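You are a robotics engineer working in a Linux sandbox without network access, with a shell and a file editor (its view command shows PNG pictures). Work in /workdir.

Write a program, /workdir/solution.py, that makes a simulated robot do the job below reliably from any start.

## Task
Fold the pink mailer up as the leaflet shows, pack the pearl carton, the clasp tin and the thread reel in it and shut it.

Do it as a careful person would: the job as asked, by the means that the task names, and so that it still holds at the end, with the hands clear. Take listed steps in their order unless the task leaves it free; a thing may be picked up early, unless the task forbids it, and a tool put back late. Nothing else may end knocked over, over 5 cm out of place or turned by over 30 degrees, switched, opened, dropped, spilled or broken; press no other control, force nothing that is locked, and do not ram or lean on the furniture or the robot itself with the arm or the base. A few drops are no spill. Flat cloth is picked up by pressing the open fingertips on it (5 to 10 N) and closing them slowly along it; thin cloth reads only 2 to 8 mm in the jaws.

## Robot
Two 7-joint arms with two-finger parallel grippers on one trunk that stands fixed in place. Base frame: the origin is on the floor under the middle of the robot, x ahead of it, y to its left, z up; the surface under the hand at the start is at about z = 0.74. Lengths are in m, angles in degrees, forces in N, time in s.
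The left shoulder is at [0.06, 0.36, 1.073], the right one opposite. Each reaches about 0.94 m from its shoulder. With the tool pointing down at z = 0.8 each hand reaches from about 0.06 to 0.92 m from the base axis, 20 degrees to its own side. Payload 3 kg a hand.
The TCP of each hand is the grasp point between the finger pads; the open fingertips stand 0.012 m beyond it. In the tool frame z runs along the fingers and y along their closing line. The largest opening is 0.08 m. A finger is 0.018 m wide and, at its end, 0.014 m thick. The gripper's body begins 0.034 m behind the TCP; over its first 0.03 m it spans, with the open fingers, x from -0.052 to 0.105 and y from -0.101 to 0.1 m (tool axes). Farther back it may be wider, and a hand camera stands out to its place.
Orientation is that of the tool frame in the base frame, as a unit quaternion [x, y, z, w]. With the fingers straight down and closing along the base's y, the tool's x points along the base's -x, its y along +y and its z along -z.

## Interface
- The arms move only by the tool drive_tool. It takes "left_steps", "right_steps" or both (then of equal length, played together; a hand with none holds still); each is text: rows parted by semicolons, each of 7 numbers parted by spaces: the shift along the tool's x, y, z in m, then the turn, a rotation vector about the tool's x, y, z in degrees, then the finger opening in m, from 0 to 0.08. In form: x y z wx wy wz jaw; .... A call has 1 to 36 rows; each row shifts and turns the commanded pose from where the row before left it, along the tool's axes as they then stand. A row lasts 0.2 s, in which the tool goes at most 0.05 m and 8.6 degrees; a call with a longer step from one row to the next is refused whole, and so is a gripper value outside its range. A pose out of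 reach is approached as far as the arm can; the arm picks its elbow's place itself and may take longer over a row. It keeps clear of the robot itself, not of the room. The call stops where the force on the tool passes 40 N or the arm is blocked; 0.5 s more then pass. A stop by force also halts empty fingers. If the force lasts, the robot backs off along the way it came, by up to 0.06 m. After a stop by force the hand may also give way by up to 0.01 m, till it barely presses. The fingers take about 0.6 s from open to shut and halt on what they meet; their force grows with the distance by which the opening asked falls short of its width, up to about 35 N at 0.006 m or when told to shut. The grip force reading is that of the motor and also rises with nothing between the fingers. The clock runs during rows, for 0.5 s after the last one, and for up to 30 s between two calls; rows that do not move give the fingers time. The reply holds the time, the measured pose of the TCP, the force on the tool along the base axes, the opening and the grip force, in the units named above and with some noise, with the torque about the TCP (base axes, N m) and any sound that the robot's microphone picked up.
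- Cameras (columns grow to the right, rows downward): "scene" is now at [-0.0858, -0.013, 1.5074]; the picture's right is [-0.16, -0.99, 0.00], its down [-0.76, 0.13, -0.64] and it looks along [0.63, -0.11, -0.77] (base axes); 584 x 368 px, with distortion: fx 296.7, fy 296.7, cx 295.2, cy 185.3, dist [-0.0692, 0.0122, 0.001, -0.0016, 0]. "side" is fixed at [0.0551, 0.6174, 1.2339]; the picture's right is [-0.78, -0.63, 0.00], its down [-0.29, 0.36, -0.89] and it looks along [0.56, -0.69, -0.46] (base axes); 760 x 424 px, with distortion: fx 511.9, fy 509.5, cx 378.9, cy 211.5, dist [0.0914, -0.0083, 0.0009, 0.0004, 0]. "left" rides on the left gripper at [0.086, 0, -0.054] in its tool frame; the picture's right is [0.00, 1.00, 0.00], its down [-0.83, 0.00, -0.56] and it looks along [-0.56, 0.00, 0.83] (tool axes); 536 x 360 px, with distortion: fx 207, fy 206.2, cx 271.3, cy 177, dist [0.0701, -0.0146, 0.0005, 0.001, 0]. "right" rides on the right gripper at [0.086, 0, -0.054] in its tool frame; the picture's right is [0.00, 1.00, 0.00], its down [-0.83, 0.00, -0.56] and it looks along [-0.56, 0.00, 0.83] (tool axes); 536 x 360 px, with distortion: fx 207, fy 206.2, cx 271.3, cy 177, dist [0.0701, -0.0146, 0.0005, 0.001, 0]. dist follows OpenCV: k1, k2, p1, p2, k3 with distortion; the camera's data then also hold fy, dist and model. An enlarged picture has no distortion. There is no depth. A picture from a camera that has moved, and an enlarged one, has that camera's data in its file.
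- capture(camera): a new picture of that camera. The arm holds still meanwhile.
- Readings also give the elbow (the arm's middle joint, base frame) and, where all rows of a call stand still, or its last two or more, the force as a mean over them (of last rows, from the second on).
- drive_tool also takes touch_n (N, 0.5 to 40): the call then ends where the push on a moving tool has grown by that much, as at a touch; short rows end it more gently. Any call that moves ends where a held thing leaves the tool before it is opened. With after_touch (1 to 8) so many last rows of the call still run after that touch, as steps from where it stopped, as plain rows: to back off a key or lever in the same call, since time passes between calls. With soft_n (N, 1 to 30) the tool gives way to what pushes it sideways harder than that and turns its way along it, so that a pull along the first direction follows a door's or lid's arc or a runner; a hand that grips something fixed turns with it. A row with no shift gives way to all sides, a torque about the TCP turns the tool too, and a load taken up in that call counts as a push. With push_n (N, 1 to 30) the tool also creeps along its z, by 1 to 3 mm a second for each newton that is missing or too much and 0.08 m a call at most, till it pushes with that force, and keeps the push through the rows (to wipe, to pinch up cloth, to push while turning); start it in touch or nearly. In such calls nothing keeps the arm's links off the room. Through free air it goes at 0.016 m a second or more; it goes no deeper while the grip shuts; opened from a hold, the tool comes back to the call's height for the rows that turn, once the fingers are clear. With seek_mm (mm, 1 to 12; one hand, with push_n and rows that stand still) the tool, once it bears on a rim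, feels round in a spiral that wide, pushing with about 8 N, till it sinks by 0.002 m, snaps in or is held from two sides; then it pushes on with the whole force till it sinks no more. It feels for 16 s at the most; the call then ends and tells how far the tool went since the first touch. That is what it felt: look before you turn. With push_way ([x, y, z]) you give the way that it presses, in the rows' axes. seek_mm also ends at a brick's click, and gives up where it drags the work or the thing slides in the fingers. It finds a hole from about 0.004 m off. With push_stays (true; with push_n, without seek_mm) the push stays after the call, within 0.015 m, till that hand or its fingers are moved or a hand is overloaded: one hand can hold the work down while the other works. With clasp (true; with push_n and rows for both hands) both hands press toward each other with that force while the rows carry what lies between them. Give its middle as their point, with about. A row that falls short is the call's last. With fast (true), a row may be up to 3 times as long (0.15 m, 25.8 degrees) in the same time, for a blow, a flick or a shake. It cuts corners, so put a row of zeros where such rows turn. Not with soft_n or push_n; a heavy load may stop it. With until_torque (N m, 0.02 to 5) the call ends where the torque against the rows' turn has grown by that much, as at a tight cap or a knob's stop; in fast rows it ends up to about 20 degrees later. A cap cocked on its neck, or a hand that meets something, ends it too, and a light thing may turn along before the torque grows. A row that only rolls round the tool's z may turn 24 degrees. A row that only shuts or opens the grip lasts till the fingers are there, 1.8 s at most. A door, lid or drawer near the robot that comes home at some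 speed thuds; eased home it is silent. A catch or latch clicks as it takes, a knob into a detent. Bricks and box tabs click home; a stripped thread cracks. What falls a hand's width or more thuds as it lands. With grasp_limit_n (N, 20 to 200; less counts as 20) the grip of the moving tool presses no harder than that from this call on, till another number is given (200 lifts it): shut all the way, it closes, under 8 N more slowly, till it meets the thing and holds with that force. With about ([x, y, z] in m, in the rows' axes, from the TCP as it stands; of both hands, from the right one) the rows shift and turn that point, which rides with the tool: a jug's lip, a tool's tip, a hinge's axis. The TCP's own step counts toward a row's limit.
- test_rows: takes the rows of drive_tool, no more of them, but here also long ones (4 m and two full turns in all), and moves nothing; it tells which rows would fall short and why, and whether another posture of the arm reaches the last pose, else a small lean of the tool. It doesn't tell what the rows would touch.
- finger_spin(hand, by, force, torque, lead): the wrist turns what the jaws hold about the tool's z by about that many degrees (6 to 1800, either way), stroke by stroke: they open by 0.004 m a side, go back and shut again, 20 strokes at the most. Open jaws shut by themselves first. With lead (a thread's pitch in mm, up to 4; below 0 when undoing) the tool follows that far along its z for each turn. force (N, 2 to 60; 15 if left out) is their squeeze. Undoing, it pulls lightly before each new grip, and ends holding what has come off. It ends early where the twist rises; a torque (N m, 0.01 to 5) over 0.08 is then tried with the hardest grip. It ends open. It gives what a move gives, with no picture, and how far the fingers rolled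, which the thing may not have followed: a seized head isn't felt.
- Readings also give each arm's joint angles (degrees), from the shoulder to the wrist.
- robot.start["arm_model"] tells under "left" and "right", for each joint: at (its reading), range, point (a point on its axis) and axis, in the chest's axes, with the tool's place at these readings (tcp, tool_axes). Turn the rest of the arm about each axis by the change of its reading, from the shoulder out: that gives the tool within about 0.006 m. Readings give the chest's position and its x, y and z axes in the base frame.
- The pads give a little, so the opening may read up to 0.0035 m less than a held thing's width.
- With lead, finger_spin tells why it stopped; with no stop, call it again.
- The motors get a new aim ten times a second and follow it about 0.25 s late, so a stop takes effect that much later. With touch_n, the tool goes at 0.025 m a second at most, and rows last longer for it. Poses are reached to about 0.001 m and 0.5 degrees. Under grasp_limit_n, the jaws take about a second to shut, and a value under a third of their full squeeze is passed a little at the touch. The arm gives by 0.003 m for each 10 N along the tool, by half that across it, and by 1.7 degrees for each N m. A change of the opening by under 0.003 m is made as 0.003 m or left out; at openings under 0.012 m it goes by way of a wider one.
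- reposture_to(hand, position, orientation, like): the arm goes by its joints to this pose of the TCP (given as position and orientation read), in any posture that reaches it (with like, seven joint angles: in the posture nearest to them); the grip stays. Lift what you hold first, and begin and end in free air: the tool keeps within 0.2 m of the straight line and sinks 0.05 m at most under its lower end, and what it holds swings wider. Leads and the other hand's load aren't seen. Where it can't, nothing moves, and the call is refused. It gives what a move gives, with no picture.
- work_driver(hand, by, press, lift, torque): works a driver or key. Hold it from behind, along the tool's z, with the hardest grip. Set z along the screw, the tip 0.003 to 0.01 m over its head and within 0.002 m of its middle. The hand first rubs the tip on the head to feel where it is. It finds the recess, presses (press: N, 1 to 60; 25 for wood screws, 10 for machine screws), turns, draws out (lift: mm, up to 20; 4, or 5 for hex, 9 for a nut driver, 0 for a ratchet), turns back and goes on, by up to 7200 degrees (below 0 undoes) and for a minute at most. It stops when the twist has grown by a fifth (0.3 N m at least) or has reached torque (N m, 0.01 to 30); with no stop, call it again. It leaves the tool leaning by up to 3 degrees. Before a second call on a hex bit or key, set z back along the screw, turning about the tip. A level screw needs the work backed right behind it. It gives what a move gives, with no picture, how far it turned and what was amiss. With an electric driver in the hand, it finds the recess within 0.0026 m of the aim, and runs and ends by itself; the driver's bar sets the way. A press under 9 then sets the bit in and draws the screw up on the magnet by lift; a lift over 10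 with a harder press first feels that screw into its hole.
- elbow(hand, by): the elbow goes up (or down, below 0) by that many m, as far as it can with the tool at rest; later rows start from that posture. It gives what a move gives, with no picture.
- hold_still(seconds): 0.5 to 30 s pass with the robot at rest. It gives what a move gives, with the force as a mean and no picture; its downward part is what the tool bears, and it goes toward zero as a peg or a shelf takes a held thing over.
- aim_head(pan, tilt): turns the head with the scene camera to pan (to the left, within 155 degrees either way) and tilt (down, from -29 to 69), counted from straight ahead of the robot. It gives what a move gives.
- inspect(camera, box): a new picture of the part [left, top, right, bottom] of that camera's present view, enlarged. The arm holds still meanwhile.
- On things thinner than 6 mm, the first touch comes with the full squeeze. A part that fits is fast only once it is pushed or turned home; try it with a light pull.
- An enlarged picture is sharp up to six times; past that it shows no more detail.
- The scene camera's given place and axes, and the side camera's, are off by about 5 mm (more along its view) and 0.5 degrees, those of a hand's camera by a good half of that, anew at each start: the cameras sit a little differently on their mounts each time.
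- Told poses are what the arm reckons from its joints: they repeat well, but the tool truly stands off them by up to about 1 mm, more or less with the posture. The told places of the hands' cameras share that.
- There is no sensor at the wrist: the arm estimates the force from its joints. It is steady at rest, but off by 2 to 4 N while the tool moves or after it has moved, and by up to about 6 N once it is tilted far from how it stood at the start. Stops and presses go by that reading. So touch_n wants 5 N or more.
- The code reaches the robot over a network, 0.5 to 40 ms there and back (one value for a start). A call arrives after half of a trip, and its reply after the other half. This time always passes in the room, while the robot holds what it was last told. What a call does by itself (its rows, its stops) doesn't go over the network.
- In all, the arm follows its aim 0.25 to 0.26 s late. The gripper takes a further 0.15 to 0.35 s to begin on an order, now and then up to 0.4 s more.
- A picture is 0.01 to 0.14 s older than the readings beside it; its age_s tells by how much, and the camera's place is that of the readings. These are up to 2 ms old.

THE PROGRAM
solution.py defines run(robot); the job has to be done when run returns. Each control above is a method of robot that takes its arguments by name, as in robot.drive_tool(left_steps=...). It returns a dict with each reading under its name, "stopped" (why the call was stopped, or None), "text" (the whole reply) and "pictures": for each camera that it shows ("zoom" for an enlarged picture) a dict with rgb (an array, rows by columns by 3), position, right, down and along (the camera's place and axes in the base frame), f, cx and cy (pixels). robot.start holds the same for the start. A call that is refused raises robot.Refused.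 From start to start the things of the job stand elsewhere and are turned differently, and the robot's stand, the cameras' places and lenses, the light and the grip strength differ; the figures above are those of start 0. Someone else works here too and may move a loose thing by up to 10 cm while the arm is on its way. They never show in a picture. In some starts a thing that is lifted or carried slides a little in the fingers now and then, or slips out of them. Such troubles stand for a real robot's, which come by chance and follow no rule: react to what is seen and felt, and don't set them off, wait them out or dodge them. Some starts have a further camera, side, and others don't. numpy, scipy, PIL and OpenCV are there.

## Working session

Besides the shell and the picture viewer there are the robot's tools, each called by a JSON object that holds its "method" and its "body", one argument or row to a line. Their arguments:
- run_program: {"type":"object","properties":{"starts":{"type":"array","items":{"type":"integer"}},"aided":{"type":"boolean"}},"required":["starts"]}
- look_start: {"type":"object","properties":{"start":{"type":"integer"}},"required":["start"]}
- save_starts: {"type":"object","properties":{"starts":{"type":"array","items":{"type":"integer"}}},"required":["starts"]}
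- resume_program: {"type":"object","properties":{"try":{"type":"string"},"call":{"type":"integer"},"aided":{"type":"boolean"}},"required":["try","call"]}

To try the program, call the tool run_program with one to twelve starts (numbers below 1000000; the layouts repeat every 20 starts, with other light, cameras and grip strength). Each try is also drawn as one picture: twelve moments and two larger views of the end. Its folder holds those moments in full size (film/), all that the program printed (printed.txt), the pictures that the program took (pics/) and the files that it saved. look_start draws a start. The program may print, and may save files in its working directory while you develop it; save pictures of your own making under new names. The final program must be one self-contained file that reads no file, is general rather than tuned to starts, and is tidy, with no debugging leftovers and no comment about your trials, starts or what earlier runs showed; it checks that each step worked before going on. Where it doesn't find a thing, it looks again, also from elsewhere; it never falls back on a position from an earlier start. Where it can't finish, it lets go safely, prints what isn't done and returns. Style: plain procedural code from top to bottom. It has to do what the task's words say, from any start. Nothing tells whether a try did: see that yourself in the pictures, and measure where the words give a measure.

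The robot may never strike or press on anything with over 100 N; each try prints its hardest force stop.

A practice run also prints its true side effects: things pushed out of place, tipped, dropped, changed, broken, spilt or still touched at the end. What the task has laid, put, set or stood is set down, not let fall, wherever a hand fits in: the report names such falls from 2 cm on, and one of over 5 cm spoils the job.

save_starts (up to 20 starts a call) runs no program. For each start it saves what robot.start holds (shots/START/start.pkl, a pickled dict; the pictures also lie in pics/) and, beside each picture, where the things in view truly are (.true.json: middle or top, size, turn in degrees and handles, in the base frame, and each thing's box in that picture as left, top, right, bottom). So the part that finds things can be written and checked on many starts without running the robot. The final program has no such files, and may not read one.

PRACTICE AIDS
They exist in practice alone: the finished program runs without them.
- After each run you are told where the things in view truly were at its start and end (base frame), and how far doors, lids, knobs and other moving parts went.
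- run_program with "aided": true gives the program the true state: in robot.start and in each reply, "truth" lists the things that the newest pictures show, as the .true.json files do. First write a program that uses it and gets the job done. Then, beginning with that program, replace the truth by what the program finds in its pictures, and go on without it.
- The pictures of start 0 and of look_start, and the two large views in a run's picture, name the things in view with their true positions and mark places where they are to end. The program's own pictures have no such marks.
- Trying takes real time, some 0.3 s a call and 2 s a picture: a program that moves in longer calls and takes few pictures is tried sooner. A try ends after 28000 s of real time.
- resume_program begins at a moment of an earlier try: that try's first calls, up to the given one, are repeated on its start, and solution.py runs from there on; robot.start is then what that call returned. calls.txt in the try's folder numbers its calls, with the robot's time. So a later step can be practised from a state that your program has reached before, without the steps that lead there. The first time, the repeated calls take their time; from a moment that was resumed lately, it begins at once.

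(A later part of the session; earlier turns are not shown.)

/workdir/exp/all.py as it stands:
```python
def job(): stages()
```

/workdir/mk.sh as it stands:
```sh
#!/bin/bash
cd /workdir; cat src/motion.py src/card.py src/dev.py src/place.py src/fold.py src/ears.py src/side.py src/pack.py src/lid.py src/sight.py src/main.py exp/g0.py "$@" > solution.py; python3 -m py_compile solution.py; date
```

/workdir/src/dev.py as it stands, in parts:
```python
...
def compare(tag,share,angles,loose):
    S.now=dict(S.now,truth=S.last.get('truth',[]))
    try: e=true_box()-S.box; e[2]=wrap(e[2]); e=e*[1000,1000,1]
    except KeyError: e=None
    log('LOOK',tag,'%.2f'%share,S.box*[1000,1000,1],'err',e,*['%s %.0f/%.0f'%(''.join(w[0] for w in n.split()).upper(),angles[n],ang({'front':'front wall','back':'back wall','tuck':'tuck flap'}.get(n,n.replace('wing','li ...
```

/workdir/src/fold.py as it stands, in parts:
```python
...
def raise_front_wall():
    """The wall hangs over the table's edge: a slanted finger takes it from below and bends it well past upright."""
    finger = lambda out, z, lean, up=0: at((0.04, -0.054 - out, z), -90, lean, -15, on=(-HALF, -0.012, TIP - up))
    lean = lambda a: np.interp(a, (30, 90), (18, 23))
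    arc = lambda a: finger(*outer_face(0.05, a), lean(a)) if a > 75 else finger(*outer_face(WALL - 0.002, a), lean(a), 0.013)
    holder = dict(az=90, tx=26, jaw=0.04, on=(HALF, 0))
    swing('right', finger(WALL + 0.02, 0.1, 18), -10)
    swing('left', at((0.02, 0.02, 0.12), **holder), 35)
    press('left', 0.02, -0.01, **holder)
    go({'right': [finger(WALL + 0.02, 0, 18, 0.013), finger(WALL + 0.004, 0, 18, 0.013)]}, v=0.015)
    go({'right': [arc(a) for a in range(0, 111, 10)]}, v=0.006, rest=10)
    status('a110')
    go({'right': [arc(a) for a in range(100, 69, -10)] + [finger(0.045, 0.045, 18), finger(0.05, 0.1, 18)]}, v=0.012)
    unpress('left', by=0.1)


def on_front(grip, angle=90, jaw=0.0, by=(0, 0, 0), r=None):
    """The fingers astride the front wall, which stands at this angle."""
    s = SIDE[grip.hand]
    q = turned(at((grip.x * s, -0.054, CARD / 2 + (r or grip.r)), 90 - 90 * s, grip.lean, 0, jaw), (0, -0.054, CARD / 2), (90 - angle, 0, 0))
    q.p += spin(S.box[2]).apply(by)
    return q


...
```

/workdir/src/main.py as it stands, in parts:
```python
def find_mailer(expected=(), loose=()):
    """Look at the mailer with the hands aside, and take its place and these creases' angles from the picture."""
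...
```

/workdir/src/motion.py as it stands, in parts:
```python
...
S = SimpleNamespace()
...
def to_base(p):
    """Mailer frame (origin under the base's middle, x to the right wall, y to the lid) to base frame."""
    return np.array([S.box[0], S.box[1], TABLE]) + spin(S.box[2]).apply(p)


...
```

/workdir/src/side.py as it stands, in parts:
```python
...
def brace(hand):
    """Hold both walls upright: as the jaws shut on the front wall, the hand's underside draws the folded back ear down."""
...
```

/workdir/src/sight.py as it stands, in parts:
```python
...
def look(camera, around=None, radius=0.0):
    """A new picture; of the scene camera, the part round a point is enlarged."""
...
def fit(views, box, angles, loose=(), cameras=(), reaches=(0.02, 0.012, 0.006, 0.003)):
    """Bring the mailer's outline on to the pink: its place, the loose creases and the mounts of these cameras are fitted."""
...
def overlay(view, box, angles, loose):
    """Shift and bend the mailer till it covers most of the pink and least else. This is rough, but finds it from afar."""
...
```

```bash
cd /workdir && cat src/side.py src/pack.py src/lid.py src/main.py exp/g0.py
```

```text
def braced(grip, y, z, jaw):
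    return on_front(grip, 94.5, jaw, (0, y, z))


def brace(hand):
    """Hold both walls upright: as the jaws shut on the front wall, the hand's underside draws the folded back ear down."""
    grip = SimpleNamespace(hand=hand, x=0.074, r=0.018, lean=10)
    reach(hand, braced(grip, -0.01, 0.09, 0.08))
    go({hand: braced(grip, -0.01, 0.085, 0.08)}, rest=2)
    for again in (True, False):
        go({hand: [braced(grip, 0.002, 0.016, 0.08), braced(grip, 0.03, 0.014, 0.08)]}, v=0.01)
        go({hand: braced(grip, 0.03, 0.002, 0.08)}, v=0.003)
        go({hand: [braced(grip, y, y / 15, 0.006 + 2.45 * y) for y in np.linspace(0.0285, 0, 20)] + [braced(grip, 0, 0, 0)]}, rest=6)
        status('brace', hand[0])
        if again:
            go({hand: braced(grip, 0, 0.001, 0.02)}, rest=3)
            go({hand: braced(grip, 0.002, 0.014, 0.03)}, v=0.005)
    return grip


def hold_front(hand, angle):
    """Pinch the front wall of the box near this hand's corner."""
    grip = SimpleNamespace(hand=hand, x=0.055, r=0.04, lean=20)
    reach(hand, on_front(grip, angle, 0.05, r=0.12))
    go({hand: on_front(grip, angle, 0.04, r=0.09)}, v=0.01)
    go({hand: on_front(grip, angle, 0.04)}, v=0.012)
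    go({hand: on_front(grip, angle)}, rest=5)
    status('hold', hand[0])
    return grip


def let_go(hand):
    """Open the jaws on the front wall, and draw the hand up and aside."""
    go({hand: shifted(hand, (0, 0.0003, 0), 0.04)}, rest=3, slack=0.02)
    q = S.aim[hand]
    clear = pose(q.p + turn_of(q.a).apply((0, 0, -0.06)), *q.a, q.jaw, q.on)
    go({hand: [clear, moved(clear, hand, 0.13, -0.03, 0.02)]}, v=0.015)


def at_side_edge(hand, angle, clear=0.0):
    """The flank of a slanted finger against the far edge of the side wall, which stands straight out at this angle."""
    edge = folded('right inner', (0.221 + clear, -0.029), {'right outer': angle})[0]
    return sided(hand, edge, 0, np.interp(angle, (30, 80), (22, 12)), on=(-HALF, 0, TIP - 0.018))


def raise_side_wall(hand, tip):
    """The holding hand tips the mailer, so that a finger gets under the side wall and stands it up."""
    holder, held = other(hand), S.aim[other(hand)]

    def finger(angle, share, clear=0.0):
        q = at_side_edge(hand, angle, clear)
        q.p = tip(q, share).p
        return q
    swing(hand, moved(at_side_edge(hand, 0, 0.03), hand, 0, 0, 0.13))
    go({holder: [tip(held, share) for share in (0.33, 0.67, 1)]}, v=0.008)
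    go({hand: [finger(0, 1, 0.03), finger(0, 1, 0.003)]}, v=0.015)
    status('under')
    steps = ((0, 1), (6, 1), (12, 1), (18, 0.75), (24, 0.4), (30, 0))
    go({hand: [finger(*step) for step in steps], holder: [tip(held, share) for _, share in steps]}, v=0.008)
    go({hand: [at_side_edge(hand, a) for a in range(40, 91, 10)]}, v=0.012, rest=5)
    status('a90')


def roll_over(hand):
    """One finger of the open hand lays the inner wall over the ears."""
    def finger(roll, jaw=0.08):
        top = min(0.85 * roll, 90)
        spot = folded('right inner', (0.2, 0, CARD / 2), {'right outer': 90, 'right top': top, 'right inner': roll - top})[0]
        return sided(hand, spot, -90, 0, 0, jaw, (0, jaw / 2 + 0.012))
    go({hand: [touching(hand, 'right inner', (0.2, 0), {'right outer': 90}, az) for az in (0, -45, -90)]}, v=0.01)
    go({hand: [finger(0, jaw) for jaw in np.linspace(0, 0.08, 11)]}, rest=2)
    go({hand: [finger(roll) for roll in range(15, 91, 15)]}, v=0.005)
    go({hand: shifted(hand, (0, 0, -0.012))}, v=0.003)
    status('p110')
    q = seen_from(S.aim[hand], np.array([0, 0.04 * SIDE[hand], TIP]))
    go({hand: [pose(q.p, *q.a, jaw, (0, jaw / 2 * SIDE[hand])) for jaw in np.linspace(0.076, 0.04, 10)]}, rest=3)


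def latch_side_wall(hand, is_braced):
    """The jaws squeeze the inner wall upright, and the hand's underside presses its tabs into their slots."""
    astride = lambda x, z, jaw: sided(hand, (x, 0.002, z), -90, jaw=jaw)
    holder, clicks = other(hand), S.clicks
    go({hand: [astride(0.07, 0.05, 0.04), astride(0.07, 0.024, 0.04)]}, v=0.004)
    go({hand: [astride(0.09 - jaw / 2, 0.024, jaw) for jaw in (0.036, 0.032, 0.028, 0.024)]}, rest=2)
    if not is_braced:
        let_go(holder)
    for attempt in range(5):
        go({hand: astride(0.082, 0.024, 0.019)}, v=0.002, rest=2)
        go({hand: astride(0.083, 0.024, 0.014)}, rest=3)
        go({hand: astride(0.0845, 0.025, 0.0095)}, rest=5)
        status('squeeze')
        if gap(hand) > 0.0115:
            continue
        go({hand: astride(0.0845, 0.024, 0.014)}, rest=3)
        if is_braced:
            go({holder: shifted(holder, (0, 0.0003, 0), 0.008)}, rest=4)
        go({hand: astride(0.0845, 0.019, 0.014)}, v=0.002, rest=2)
        go({hand: astride(0.0845, 0.0188, 0.007)}, rest=6)
        bear(hand, 22)
        status('press', hand[0])
        go({hand: shifted(hand, (0, 0, 0.0003), 0.02)}, rest=5, slack=0.02)
        status('open', hand[0])
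        if S.clicks > clicks:
            break
    if is_braced:
        let_go(holder)
    bear(hand, 27)
    status('home', hand[0])
    go({hand: astride(0.0845, 0.1, 0.03)}, v=0.008)
    return S.clicks > clicks

BOARD = 0.01
GRIP_ABOVE = 0.006
GOODS = {'pearl carton': SimpleNamespace(width=0.05, height=0.018, x=-0.03, floor=CARD),
         'clasp tin': SimpleNamespace(width=0.049, height=0.017, x=0.031, floor=CARD),
         'thread reel': SimpleNamespace(width=0.048, height=0.017, x=-0.028, floor=CARD + 0.018)}
LOOKOUTS = ((0.5, -0.2, -180), (0.62, -0.2, -180), (0.45, -0.2, 0), (0.5, -0.1, -90))


def hand_view():
    S.now = S.robot.hold_still(seconds=0.5)
    return look('right')


def search_good(name):
    """Look for a good all over its part of the table: with the head, then with the hand from one place after another."""
    middle = (S.edge + 0.27, -0.15, TABLE)
    place = find_good(look('scene', middle, 0.36), name, middle, 0.33)
    for x, y, az in LOOKOUTS:
        if place is None:
            swing('right', pose((x, y, TABLE + 0.26), az))
            place = find_good(hand_view(), name, middle, 0.33)
    if place is None:
        raise Trouble('the %s is not to be seen' % name)
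    return place


def over_good(name, place, z, jaw, turn=0):
    """The jaws across a good. The hand's camera is kept to the side of the table that is free."""
    heading = -150 + wrap(2 * (place[2] + 150)) / 2 if name == 'pearl carton' else -225 + turn
    return pose((*place[:2], TABLE + z), heading, -4, 0, jaw)


def take_good(name, turn):
    """Hover over a good till the hand's camera has it right below, feel for the floor beside it, and grip it."""
    good, place = GOODS[name], S.places[name]
    wide = good.width + 0.02
    for _ in range(4):
        swing('right', over_good(name, place, 0.12, wide, turn), 0)
        go({'right': over_good(name, place, 0.12, wide, turn)}, rest=2)
        seen = find_good(look('right'), name, place, 0.16); log('GOOD', name, '%.2f' % S.score, place * [1000, 1000, 1], seen if seen is None else seen * [1000, 1000, 1], good_truth(name))
        last, place = place, search_good(name) if seen is None else seen
        S.places[name] = place
        if seen is not None and np.linalg.norm(place[:2] - last[:2]) < 0.03:
            break
    over = lambda z, jaw: over_good(name, place, z, jaw, turn)
    go({'right': over(0.042, wide)}, v=0.02)
    go({'right': over(BOARD + GRIP_ABOVE, wide)}, v=0.004, touch_n=8)
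    go({'right': over(GRIP_ABOVE, wide)}, v=0.003, rest=1)
    floor = BOARD * (felt('right')[2] > TABLE + GRIP_ABOVE + 0.002)
    status('floor', 'r')
    go({'right': over(floor + GRIP_ABOVE, wide)})
    go({'right': over(floor + GRIP_ABOVE, 0)}, rest=7, grasp_limit_n=20)
    status('grip', 'r')
    if abs(gap('right') + 0.001 - good.width) > 0.004:
        raise Trouble('the %s is not in the jaws' % name)


def put_good(name):
    """Carry the good low over the table and over the side wall, and let it go as deep down as the hand fits in."""
    good = GOODS[name]
    inside = lambda z, jaw=0.0, out=good.x: at((out, 0, z), -90, 2, 0, jaw)
    low, wide = max(0.0225, good.floor + GRIP_ABOVE + 0.003), good.width + 0.008
    S.carrying = True
    go({'right': [shifted('right', (0, 0, 0.034)), inside(0.05, out=0.24), inside(0.095, out=0.15), inside(0.095), inside(low + 0.01)]}, v=0.02)
    go({'right': inside(low)}, v=0.004, rest=1)
    S.carrying = False
    status('low', 'r')
    go({'right': inside(low, wide)}, rest=4)


def lies_inside(name):
    """Look down into the box."""
    go({'right': at((0, -0.005, 0.125), -90, 2, 0, 0.07)}, v=0.02, rest=2)
    view = look('right')
    places = [find_good(view, name, to_base((0, 0, 0)), 0.12, floor) for floor in {CARD, GOODS[name].floor}]
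    log('INSIDE', name, '%.2f' % S.score, [to_box((*p[:2], 0)) * 1000 for p in places if p is not None], good_truth(name))
    go({'right': shifted('right', (0.2, 0, 0))})
    return any(place is not None and (np.abs(to_box((*place[:2], 0))[:2]) < (0.07, 0.04)).all() for place in places)


def pack(name):
    for turn in (0, 45, 90, 0):
        try:
            take_good(name, turn)
            put_good(name)
        except Trouble as why:
            print('With the %s: %s' % (name, why)); log('RETRY', why)
            S.carrying = False
            go({'right': shifted('right', jaw=GOODS[name].width + 0.012)}, rest=4, slack=0.03)
        go({'right': shifted('right', (0, 0, max(0, TABLE + 0.12 - S.aim['right'].p[2])))}, v=0.02)
        if lies_inside(name):
            return
        S.places[name] = search_good(name)
    raise Trouble('the %s could not be packed' % name)

LID_JAW = 0.066
LID_SLANT = 55


def lid_angles(lid, tuck=0, wing=0):
    return {'back': 89, 'lid': lid, 'tuck': tuck, 'right wing': wing}


def folding(hand, panel, spot, angles, tx, ty=0, behind=0.0, clear=0.0):
    """The nearer finger's tip on a spot of a flap's outer face (given for the right side), the other one behind the lid."""
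    point, beyond = folded(panel, [(*spot, CARD / 2 + clear), (*spot, 1)], angles)
    out = (beyond - point) / np.linalg.norm(beyond - point)
    turn = turn_of((0, tx, ty))
    tip = point + out * (np.abs(turn.inv().apply(out)) @ (HALF, 0.006, 0))
    back, beyond = folded('lid', [(0, 0.2, CARD / 2), (0, 0.2, 1 + CARD / 2)], angles)
    jaw = min((tip - back) @ (beyond - back) / (turn.apply((0, 1, 0)) @ (beyond - back)) - 0.006 + behind, 0.08)
    return sided(hand, tip, 0, tx, ty, jaw, (0, jaw / 2 + 0.006))


def start_tuck(hand):
    """The jaws pinch the flap and bend it forward."""
    def pinch(lid, tuck, jaw=0.0, up=0.0):
        point = folded('tuck', (0.04, 0.241 + up), lid_angles(lid, tuck))[0]
        return turned(sided(hand, point, 0, 10, 0, jaw), point, (lid + tuck - 1, 0, 0))
    reach(hand, pinch(0, 0, 0.07, 0.07))
    go({hand: [pinch(0, 0, 0.07, 0.06), pinch(0, 0, 0.07)]}, v=0.01)
    go({hand: pinch(0, 0)}, rest=5, grasp_limit_n=200)
    go({hand: [pinch(-0.12 * tuck, tuck) for tuck in range(8, 79, 10)]}, w=5, rest=15)
    go({hand: [pinch(-5, 65), pinch(0, 42)]}, w=5)
    go({hand: pinch(0, 41, 0.04)}, rest=3)
    away = pinch(0, 41, 0.04, 0.05)
    go({hand: [away, moved(away, hand, 0.05, 0, 0.03), sided(hand, (0.18, 0.02, 0.25), 0, 30, 10, 0.04)]}, v=0.02)
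    status('t41', '')


def crease_wing(hand, most):
    """One finger of the open hand folds the wing round, and the jaws press it on to the lid, well past its place."""
    def finger(wing, clear=0.0):
        spot = np.interp(wing, (100, 150), (0.117, 0.109)), 0.176
        return folding(hand, 'right wing', spot, lid_angles(0, 0, wing), 70, 0, np.interp(wing, (100, 140), (0.02, 0)), clear)
    start = finger(0, 0.02)
    swing(hand, moved(start, hand, 0.07, 0, 0.04))
    go({hand: [moved(start, hand, 0.06, 0, 0.03), start]}, v=0.012, rest=2)
    go({hand: [finger(wing) for wing in np.linspace(0, most, 24)]}, v=0.006, rest=50)
    status('most', hand[0])
    go({hand: [finger(wing) for wing in np.linspace(most - 10, 85, 8)] + [moved(finger(85), hand, 0.08, 0, 0.03)]}, v=0.008)
    status('rest', '')


def hold_side(hand):
    """Pinch a side wall near its front end, clear of the folded wing."""
    astride = lambda jaw, up=0.0: sided(hand, (0.0845, -0.03 - up * sd(20), 0.046 + up * cd(20)), -90, 20, 0, jaw)
    reach(hand, astride(0.03, 0.09))
    go({hand: [astride(0.03, 0.05), astride(0.03)]}, v=0.01)
    go({hand: astride(0)}, rest=7, grasp_limit_n=20)
    status('hold', hand[0])


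def tuck_in(hand, lid, tuck):
    """One finger folds the flap down; then the jaws, astride the lid's edge, steer it in behind the front wall."""
    def finger(lid, tuck, up=0.0):
        outer = 0.012 * (tuck + lid < 45)
        spot = folded('tuck', (0, 0.2606 + outer, CARD / 2 + up), lid_angles(lid, tuck))[0]
        return sided(hand, spot, 0, 0, max(lid, 15) - LID_SLANT, LID_JAW, (0, LID_JAW / 2 + outer))
    swing(hand, moved(finger(lid, tuck, 0.04), hand, 0.2, 0, 0.01))
    go({hand: [finger(lid, tuck, up) for up in (0.04, 0.012)]}, v=0.02, rest=2)
    go({hand: [finger(lid, angle) for angle in np.linspace(tuck, 100, 6)] + [finger(max(lid, 12), 112)]}, v=0.005)
    status('l12', hand[0])
    for lids in ((18, 24, 30), (36, 42, 48), (52, 56), (60, 64)):
        go({hand: [finger(angle, 114) for angle in lids if angle > lid] or finger(lid, 114)}, v=0.004, w=4)
        status('l%d' % lids[-1], hand[0])


def press_lid(hand):
    """The finger on the lid stays there and presses it home, while the hand tilts the other one over the front wall."""
    def finger(lid, r, jaw=0.08):
        spot = folded('lid', (0, 0.117 + r, CARD / 2), lid_angles(lid))[0]
        return sided(hand, spot, 0, 0, np.interp(lid, (64, 80), (9, -10)), jaw, (0, -jaw / 2))
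    go({hand: [finger(lid, 0.034, min(LID_JAW + 0.001 * (lid - 64), 0.08)) for lid in range(65, 81)]})
    status('l80', hand[0])
    go({hand: [finger(lid, 0.034) for lid in range(82, 97, 2)]}, rest=5)
    status('l96', hand[0])
    go({hand: [finger(75, 0.034), finger(80, 0.07)]}, v=0.005)
    status('off', hand[0])
    go({hand: finger(96, 0.07)}, v=0.003, rest=10)
    status('down', hand[0])
    go({hand: [finger(86, 0.07), moved(finger(86, 0.07), hand, 0, 0, 0.03)]}, v=0.004)
    go({hand: moved(finger(86, 0.07), hand, 0.12, 0, 0.08)})
    status('end', hand[0])

def find_mailer(expected=(), loose=()):
    """Look at the mailer with the hands aside, and take its place and these creases' angles from the picture."""
    S.angles.update(expected)
    park(*HANDS)
    view = look('scene', to_base((0, 0.04, 0.04)), 0.3)
    if not S.angles:
        S.box = search_blank(view)
    S.box, S.angles, share = fit([view], S.box, S.angles, loose)
    compare('', share, S.angles, loose)


def survey():
    S.now = S.robot.aim_head(pan=3, tilt=52)
    S.scene = look('scene'); CAM['scene'] = S.last['pictures']['scene']
    S.box, S.edge = search_blank(S.scene), find_edge(S.scene)
    S.places = {name: search_good(name) for name in GOODS}
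    S.board = board_under(S.places.values())


def calibrate():
    """The flat blank, seen by a hand's camera from three sides, shows how the cameras truly sit."""
    views = [look('scene', to_base((0, 0.04, 0)), 0.3)]
    for az in (-180, -90, 0):
        swing('right', pose(to_base((0, 0.06, 0.22)) + (0.07 * cd(az), 0.07 * sd(az), 0), az))
        S.now = S.robot.hold_still(seconds=0.5)
        views.append(look('right'))
    S.box, _, share = fit(views, S.box, {}, cameras=('scene', 'right'), reaches=(0.02, 0.012, 0.006, 0.003, 0.003))
    compare('cal', share, {}, ()); log(*[S.mounts[c] * 1000 for c in S.mounts])
    find_mailer(); save('placed')


def clear_of_board(near, far, width):
    """How far to the left the middle of something this wide has to be, between these distances ahead."""
    return S.board[(S.board[:, 0] > near) & (S.board[:, 0] < far), 1].max(initial=-1) + width


def lay_out():
    if abs(wrap(S.box[2] + 90)) > 12:
        x = S.edge + 0.2
        beside = np.sqrt(np.maximum(0.255 ** 2 - (S.board[:, 0] - x) ** 2, 0))
        place_blank(np.array([x, (S.board[:, 1] + beside).max(initial=0.2)]), -90)
    place_blank(np.array([S.edge + 0.13, max(0.16, clear_of_board(0, S.edge + 0.16, 0.245))]), -90)
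    S.edge = find_edge(look('scene'))
    calibrate()


def raise_walls():
    raise_front_wall()
    find_mailer({'front': 52}, ['front']); save('front')
    set_front_crease()
    find_mailer({'front': 76}, ['front']); save('set')
    grip = take_front('right', S.angles['front'], 0.036, 25)
    slide_by_front(grip, (np.clip(0.4, S.edge + 0.03, S.edge + 0.075), max(0.21, clear_of_board(0, S.edge + 0.16, 0.3)), -90))
    start_back_crease(grip)
    raise_lid()
    find_mailer({'back': 74}, ['front', 'back', 'lid']); save('lid')


def side_done(side):
    return {'front': 89, 'back': 89, **{side + ' ' + part: 90 for part in ('outer', 'top', 'inner', 'front ear', 'back ear')}}


def first_ear():
    grip = take_front('right', S.angles['front'], 0.044, 25)
    x = max(0.49, S.edge + 0.13)
    slide_by_front(grip, (x, max(0.2, clear_of_board(x - 0.07, x + 0.07, 0.27)), -90))
    fold_ear('left', 'back', S.angles['back'])
    leave_front(grip)
    go({'right': shifted('right', (0.15, 0, 0.05))})
    find_mailer({'left back ear': 85}, ['front', 'back', 'lid', 'left back ear']); save('ear1')


def right_side():
    brace('left')
    fold_ear('right', 'front', 93)
    fold_ear('right', 'back', 91)
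    close_side('right', True)


def left_side():
    hold_front('right', 87)
    fold_ear('left', 'front', 88)
    fold_ear('left', 'back', 86)
    close_side('left', False)


def close_side(hand, is_braced):
    raise_side_wall(hand, lambda q, share: turned(q, (0, 0.054, 0), (-26 * share, 0, 0)))
    roll_over(hand)
    if not latch_side_wall(hand, is_braced):
        raise Trouble('no click')
    go({hand: moved(S.aim[hand], hand, 0.15, -0.02, 0.03)})
    find_mailer(side_done(hand), ['lid']); save(hand)


def pack_all():
    for name in GOODS:
        pack(name)
    find_mailer(); look('scene', to_base((0, 0, 0.03)), 0.12); save('packed')


def fold_flaps():
    hold_front('left', 88.5)
    start_tuck('right')
    crease_wing('right', 163)
    let_go('left')
    hold_side('right')
    crease_wing('left', 163)
    let_go('right')
    find_mailer({'tuck': 41, 'left wing': 97, 'right wing': 97}, ['lid', 'tuck', 'left wing', 'right wing']); save('wings')


def shut():
    tuck_in('left', 0, 41)
    press_lid('left')
    find_mailer({'lid': 91, 'tuck': 88}, ['lid']); save('shut')


STAGES = [survey, lay_out, raise_walls, first_ear, right_side, left_side, pack_all, fold_flaps, shut]
def good_truth(name):
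    t={x['name']:x for x in S.last.get('truth',[])}.get(name) if isinstance(S.last.get('truth',[]),list) else {x['name']:x for x in S.last['truth']['things']}.get(name)
    return t and (np.array(t['centre'])*1000,t['yaw'])
def stages(a=0,b=99):
    for f in STAGES[a:b]:
        log('==',f.__name__,'t=%.0f'%S.now['clock']); f()
```

```bash
cd /workdir && cat src/sight.py
```

```text
PINK = 0.15
GOOD_SEEN = 0.52
MOUNT_ERROR = {'scene': [0.005, 0.005, 0.008] + [0.009] * 3, 'right': [0.003, 0.003, 0.005] + [0.005] * 3}


def view_of(camera, picture):
    """A picture with its camera's data; its colours are balanced so that the white table is grey."""
    view = SimpleNamespace(camera=camera, rgb=cv2.GaussianBlur(picture['rgb'].astype(np.float32), (0, 0), 0.7),
                           position=np.array(picture['position']), axes=np.array([picture[k] for k in ('right', 'down', 'along')]),
                           f=np.array([picture['f'], picture.get('fy', picture['f'])]), c=np.array([picture['cx'], picture['cy']]),
                           dist=picture.get('dist', [0] * 5))
    table = from_above(view, (0.4, -0.35), (0.7, 0.52), TABLE, 0.005)[0].reshape(-1, 3)
    table = table[table.min(1) > 0]
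    white = np.median(table[table[:, 1] >= np.percentile(table[:, 1], 75)], axis=0) if len(table) else np.ones(3)
    view.rgb *= white[1] / white
    return view


def project(view, points, mounts=None):
    """Pixels of points of the base frame, allowing for how the camera truly sits on its mount."""
    mount = (mounts or S.mounts)[view.camera]
    local = ((points - view.position) @ view.axes.T - mount[:3]) @ Rot.from_rotvec(mount[3:]).as_matrix()
    x, y = np.moveaxis(np.clip(local[..., :2] / np.maximum(local[..., 2:], 0.01), -1.7, 1.7), -1, 0)
    k1, k2, p1, p2, k3 = view.dist
    r2 = x * x + y * y
    gain = 1 + r2 * (k1 + r2 * (k2 + r2 * k3))
    bent = np.stack([x * gain + 2 * p1 * x * y + p2 * (r2 + 2 * x * x), y * gain + p1 * (r2 + 2 * y * y) + 2 * p2 * x * y], -1)
    return bent * view.f + view.c


def look(camera, around=None, radius=0.0):
    """A new picture; of the scene camera, the part round a point is enlarged."""
    if around is None:
        S.last = S.robot.capture(camera=camera)
        return view_of(camera, S.last['pictures'][camera])
    height, width = S.scene.rgb.shape[:2]
    middle = project(S.scene, np.array(around))
    half = S.scene.f[0] * radius / np.linalg.norm(around - S.scene.position) * np.array([1, 0.8])
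    box = np.clip([*middle - half, *middle + half], 0, [width, height] * 2)
    S.last = S.robot.inspect(camera=camera, box=[int(v) for v in box])
    return view_of(camera, S.last['pictures']['zoom'])


def sample(image, pixels):
    return cv2.remap(image, *np.moveaxis(pixels.astype(np.float32), -1, 0), cv2.INTER_LINEAR)


def from_above(view, low, high, z, step):
    """The picture laid on a level plane: its colours, and the place of each of them."""
    grid = np.stack(np.meshgrid(np.arange(low[0], high[0], step), np.arange(low[1], high[1], step), z, indexing='ij'), -1)[:, :, 0]
    return sample(view.rgb, project(view, grid)), grid


def pinkness(rgb):
    r, g, b = np.moveaxis(np.log(rgb + 12), -1, 0)
    return np.minimum(r + b - 2 * g, 2 * (r - g))


def placed(box, points):
    return spin(box[2]).apply(points) + [box[0], box[1], TABLE]


def seen_faces(view, box, angles):
    """For each panel, the outline of the face that is turned to the camera, in the terms of `folded`."""
    faces = {}
    for name, (*_, outline) in PANELS.items():
        point, beyond = placed(box, folded(name, [(*outline[0], 0), (*outline[0], 1)], angles))
        faces[name] = np.c_[outline, np.full(len(outline), np.sign((beyond - point) @ (view.position - point)) * CARD / 2)]
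    return faces


def pixels_of(view, flat, box, angles, mounts=None):
    return project(view, placed(box, np.vstack([folded(name, points, angles) for name, points in flat.items()])), mounts)


def shadow(view, box, angles):
    """The pixels that the mailer would cover."""
    mask = np.zeros(view.rgb.shape[:2], np.uint8)
    for name, face in seen_faces(view, box, angles).items():
        cv2.fillPoly(mask, [np.round(pixels_of(view, {name: face}, box, angles)).astype(np.int32)], 1)
    return mask


def rim_of(view, box, angles, reach):
    """Points on the mailer's outline in this view, and where the pink truly ends across the outline at each of them."""
    flat, ahead = {}, {}
    for name, face in seen_faces(view, box, angles).items():
        sides = [(a, b - a, np.linalg.norm(b - a)) for a, b in zip(face, np.roll(face, -1, 0))]
        points = np.array([(a + d * s / n, d / n) for a, d, n in sides for s in np.arange(0.004, n - 0.003, 0.005)])
        flat[name], ahead[name] = points[:, 0], points[:, 0] + 0.001 * points[:, 1]
    pixels = pixels_of(view, flat, box, angles)
    across = (pixels_of(view, ahead, box, angles) - pixels) @ [[0, 1], [-1, 0]]
    across /= np.linalg.norm(across, axis=1, keepdims=True) + 1e-9
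    scale = view.f[0] / ((placed(box, [0, 0, 0.03]) - view.position) @ view.axes[2])
    profile = lambda image, steps: sample(image, pixels[:, None] + across[:, None] * steps[:, None] * scale)
    mask = shadow(view, box, angles).astype(np.float32)
    clearance = np.arange(0.003, 0.0081, 0.001)
    across *= np.where(profile(mask, clearance).sum(1) > profile(mask, -clearance).sum(1), -1, 1)[:, None]
    steps = np.arange(-reach - 0.004, reach + 0.0041, 0.0005)
    colours = profile(view.rgb, steps)
    tint = cv2.blur(colours @ np.float32([1, -2, 1]), (3, 1))
    drop = np.maximum(tint[:, 5:-9] - tint[:, 9:-5], 0)
    pink = pinkness(colours) > PINK
    best = (drop * (pink[:, :-14] & ~pink[:, 14:])).argmax(1)
    weight = drop ** 2 * (np.abs(np.arange(drop.shape[1]) - best[:, None]) <= 4)
    offset = weight @ steps[7:-7] / (weight.sum(1) + 1e-9)
    outer = (profile(mask, clearance).max(1) < 0.5) & (colours.min((1, 2)) > 0)
    found = outer & (best > 0)
    return SimpleNamespace(view=view, flat=flat, outer=outer, found=found, across=across / scale,
                           edge=pixels + across * offset[:, None] * scale)


def misfit_of(rim, box, angles, mounts=None):
    return ((pixels_of(rim.view, rim.flat, box, angles, mounts) - rim.edge) * rim.across).sum(1)[rim.found]


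def fit(views, box, angles, loose=(), cameras=(), reaches=(0.02, 0.012, 0.006, 0.003)):
    """Bring the mailer's outline on to the pink: its place, the loose creases and the mounts of these cameras are fitted."""
    def unpack(x):
        mounts = {name: x[len(x) - 6 * k - 6:][:6] * MOUNT_ERROR[name] for k, name in enumerate(cameras)}
        return box + x[:3] * (0.01, 0.01, 3), {**angles, **{n: angles.get(n, 0) + 10 * v for n, v in zip(loose, x[3:])}}, {**S.mounts, **mounts}

    def misfit(x, rims, give):
        errors = np.concatenate([misfit_of(rim, *unpack(x)) for rim in rims]) / give
        return np.r_[errors / np.sqrt(1 + errors ** 2), x * np.r_[[0.01] * 3, [0.2] * len(loose), [1] * 6 * len(cameras)]]
    x = np.zeros(3 + len(loose) + 6 * len(cameras))
    for reach in reaches:
        rims = [rim_of(view, *unpack(x)[:2], reach) for view in views]
        x = least_squares(misfit, x, args=(rims, reach / 3), max_nfev=12).x
        S.mounts = unpack(x)[2]
    box, angles, _ = unpack(x)
    share = min((np.abs(misfit_of(rim, box, angles)) < 0.002).sum() / max(rim.outer.sum(), 1) for rim in rims)
    return box, angles, share


def overlay(view, box, angles, loose):
    """Shift and bend the mailer till it covers most of the pink and least else. This is rough, but finds it from afar."""
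    gain = 2.0 * (pinkness(view.rgb) > PINK) - 1

    def unpack(x):
        return box + x[:3] * (0.02, 0.02, 8), {**angles, **{n: angles.get(n, 0) + 12 * v for n, v in zip(loose, x[3:])}}

    def cost(x):
        return x[3:] @ x[3:] * 20 - gain[shadow(view, *unpack(x)) > 0].sum()
    x = np.zeros(3 + len(loose))
    for size in (1, -0.5):
        simplex = x + size * np.eye(len(x) + 1, len(x), -1)
        x = minimize(cost, x, method='Nelder-Mead', options=dict(initial_simplex=simplex, xatol=0.05, fatol=np.inf, maxfev=250)).x
    return unpack(x)


def match(mask, grid, outlines, yaws, margin):
    """The place and heading at which these outlines cover most of a mask, with least of it just outside them; and how well."""
    step = grid[0, 1, 1] - grid[0, 0, 1]
    half, wide = int((max(np.abs(o).max() for o in outlines) * 1.2 + margin) / step), 2 * round(margin / step) + 1
    best = (None, -np.inf)
    for yaw in yaws:
        stencil = np.zeros((2 * half + 1,) * 2, np.float32)
        for outline in outlines:
            corners = spin(yaw).apply(np.c_[outline, np.zeros(len(outline))])[:, 1::-1]
            cv2.fillPoly(stencil, [np.round(16 * (corners / step + half)).astype(np.int32)], 1, shift=4)
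        kernel = (2 * stencil - cv2.dilate(stencil, cv2.getStructuringElement(cv2.MORPH_ELLIPSE, (wide, wide)))) / stencil.sum()
        score = cv2.filter2D(mask.astype(np.float32), -1, kernel, borderType=cv2.BORDER_CONSTANT)
        if score.max() > best[1]:
            best = np.array([*grid.reshape(-1, 3)[score.argmax(), :2], yaw]), score.max()
    return best


def search_blank(view):
    """Where on the table the flat blank lies, roughly."""
    rgb, grid = from_above(view, (0, -0.55), (1.1, 0.8), TABLE + CARD, 0.006)
    return match(pinkness(rgb) > PINK, grid, [panel[3] for panel in PANELS.values()], range(-180, 180, 4), 0.018)[0]


def find_edge(view):
    """How far ahead the table's front edge runs: where, coming from the table, its white ends."""
    rgb, grid = from_above(view, (0.15, -0.3), (0.52, 0.45), TABLE, 0.002)
    light = np.log(rgb.min(2) + 12)
    rise = np.clip(light[3:] - light[:-3], 0, 0.25).mean(1)
    row = np.flatnonzero(rise > 0.5 * rise.max())[-1]
    row += rise[row - 3:row + 1].argmax() - 3
    return grid[row, 0, 0] + 0.003


def colour_of(name, rgb):
    """Where a picture has the colour of this good, be it ever so pale with glare: purple, teal or (the tin) none to speak of."""
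    r, g, b = np.moveaxis(np.log(rgb + 12), -1, 0)
    return {'pearl carton': (r - g > 0.05) & (b - g > 0.55 * (r - g)), 'thread reel': (g - r > 0.08) & (b - g < 0.6 * (g - r)),
            'clasp tin': (np.abs(r - g) < 0.08) & (rgb.min(2) > 0)}[name]


def edge_field(rgb):
    """For each pixel, the doubled direction of the edge there as a complex number; its length goes to 1 with the contrast."""
    light = np.log(rgb + 12)
    slope = cv2.Sobel(light, -1, 0, 1, scale=0.125) + 1j * cv2.Sobel(light, -1, 1, 0, scale=0.125)
    return (slope ** 2).sum(2) / ((np.abs(slope) ** 2).sum(2) + 0.05 ** 2)


def outlines_of(name, yaw):
    """Points along the edges on a good's top as complex numbers, and the doubled direction across the edge at each."""
    if name == 'pearl carton':
        long, short = np.arange(-0.0375, 0.0376, 0.0005), np.arange(-0.025, 0.0251, 0.0005)
        points = np.r_[long - 0.025j, 0.0375 + 1j * short, 0.025j - long, -0.0375 - 1j * short]
        across = np.tile(np.r_[-np.ones(len(long)), np.ones(len(short))], 2)
        return points * np.exp(1j * np.radians(yaw)), across * np.exp(2j * np.radians(yaw))
    ring = np.exp(1j * np.radians(np.arange(360)))
    radii = (0.0245, 0.02) if name == 'clasp tin' else (0.024,)
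    return np.concatenate([r * ring for r in radii]), np.tile(ring ** 2, len(radii))


def find_good(view, name, around, radius, floor=BOARD, step=0.002):
    """The middle of a good's top and its heading, told by its edges and its colour; None if it is not to be seen."""
    low, high = np.subtract(around[:2], radius), np.add(around[:2], radius)
    rgb, grid = from_above(view, low, high, TABLE + floor + GOODS[name].height, step / 2)
    rgb, grid = cv2.GaussianBlur(rgb, (0, 0), 0.6)[::2, ::2], grid[::2, ::2].reshape(-1, 3)
    edges, colour = edge_field(rgb), colour_of(name, rgb).astype(np.float32)
    half, found, best = int(0.05 / step), None, GOOD_SEEN
    for yaw in range(0, 180, 4) if name == 'pearl carton' else [0]:
        points, across = outlines_of(name, yaw)
        cells = np.round(np.c_[points.imag, points.real] / step).astype(np.int32) + half
        line, face = np.zeros((2 * half + 1,) * 2, complex), np.zeros((2 * half + 1,) * 2, np.float32)
        np.add.at(line, (cells[:, 1], cells[:, 0]), across / len(across))
        cv2.fillConvexPoly(face, cv2.convexHull(cells), 1)
        sharp = sum(cv2.filter2D(part(edges).copy(), -1, part(line).copy()) for part in (np.real, np.imag))
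        score = sharp * np.clip(2 * cv2.filter2D(colour, -1, face / face.sum()) - 0.4, 0, 1)
        if score.max() > best:
            found, best = np.array([*grid[score.argmax(), :2], yaw]), score.max()
    S.score = best
    return found


def board_under(places):
    """Points all over the board, on which the goods stand in a row."""
    points = np.array([place[:2] for place in places])
    along = np.linalg.svd(points - points.mean(0))[2][0]
    board = [*points.mean(0), np.degrees(np.arctan2(*along[::-1]))]
    return placed(board, [(x, y, 0) for x in np.linspace(-0.135, 0.135, 15) for y in np.linspace(-0.065, 0.065, 8)])[:, :2]
```

```bash
cd /workdir && python3 - <<'E'
import re
def sub(f,a,b):
    s=open(f).read(); assert s.count(a)==1,(f,a,s.count(a)); open(f,'w').write(s.replace(a,b))
sub('src/side.py','on_front(grip, 94.5, jaw','on_front(grip, 91.5, jaw')
sub('src/side.py','x=0.074, r=0.018, lean=10','x=0.074, r=0.0155, lean=10')
sub('src/side.py','(0.221 + clear','(0.219 + clear')
sub('src/fold.py',"range(0, 111, 10)]}, v=0.006","range(0, 111, 10)]}, v=0.004")
sub('src/main.py','''    S.box, S.angles, share = fit([view], S.box, S.angles, loose)
    compare('', share, S.angles, loose)
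''','''    rough = overlay(view, overlay(view, S.box, S.angles, ())[0], S.angles, loose)
    fits = fit([view], S.box, S.angles, loose), fit([view], *rough, loose, reaches=(0.008, 0.005, 0.003))
    S.box, S.angles, share = max(fits, key=lambda found: found[2])
    compare('%.2f/%.2f' % (fits[0][2], fits[1][2]), share, S.angles, loose)


def glance(expected, loose):
    """The creases' angles while one hand holds the mailer."""
    view = look('scene', to_base((0, 0.04, 0.04)), 0.3)
    box, angles, share = fit([view], S.box, {**S.angles, **expected}, loose)
    compare('glance %s' % ((box - S.box) * [1000, 1000, 1]), share, angles, loose)
    return angles
''')
sub('src/main.py',"""    brace('left')
""","""    brace('left')
    glance({'front': 90, 'back': 88}, ['back', 'lid'])
""")
sub('src/main.py',"find_mailer({'back': 74}, ['front', 'back', 'lid'])","find_mailer({'back': 74}, ['back', 'lid'])")
sub('src/main.py',"['front', 'back', 'lid', 'left back ear']","['back', 'lid', 'left back ear']")
E
cat show.sh last.sh; ./mk.sh exp/all.py; ls runs | tail -5; nproc
```

```text
#!/bin/bash
# show.sh run [grep-pattern]: compact log
R=$(ls -d /workdir/runs/$1* | head -1); echo "# $(basename $R)"
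sed 's/[LR]IW=9[0-3] //g; s/[LR]WT=8[7-9] //g; s/  */ /g' $R/log.txt | grep -v '^SAVED' | grep -E "${2:-.}" | grep -v "${3:-^swing}" | cut -c1-230
grep SAVED $R/log.txt | while read a n b t; do awk -v t=$t -v n=$n '($2-t)<0.051 && ($2-t)>-0.051 {c=$1} END{printf "%s=%s ",n,c}' $R/calls.txt; done; echo
#!/bin/bash
R=$(ls -dt /workdir/runs/* | head -1); echo $R
sed 's/[LR]IW=9[0-3] //g; s/[LR]WT=8[7-9] //g' $R/log.txt 2>/dev/null
grep SAVED $R/log.txt | while read a n b t; do awk -v t=$t -v n=$n '($2-t)<0.051 && ($2-t)>-0.051 {c=$1} END{print "state",n,"= call",c}' $R/calls.txt; done
F=$(ls $R/pics/*zoom.png 2>/dev/null| tail -${3:-12}); [ -n "$F" ] && python3 /workdir/mont.py /workdir/pics/a.png ${1:-3} ${2:-560} $F
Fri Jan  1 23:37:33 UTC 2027
087_start0
088_start0
088_start10
088_start15
089_start15
2
```

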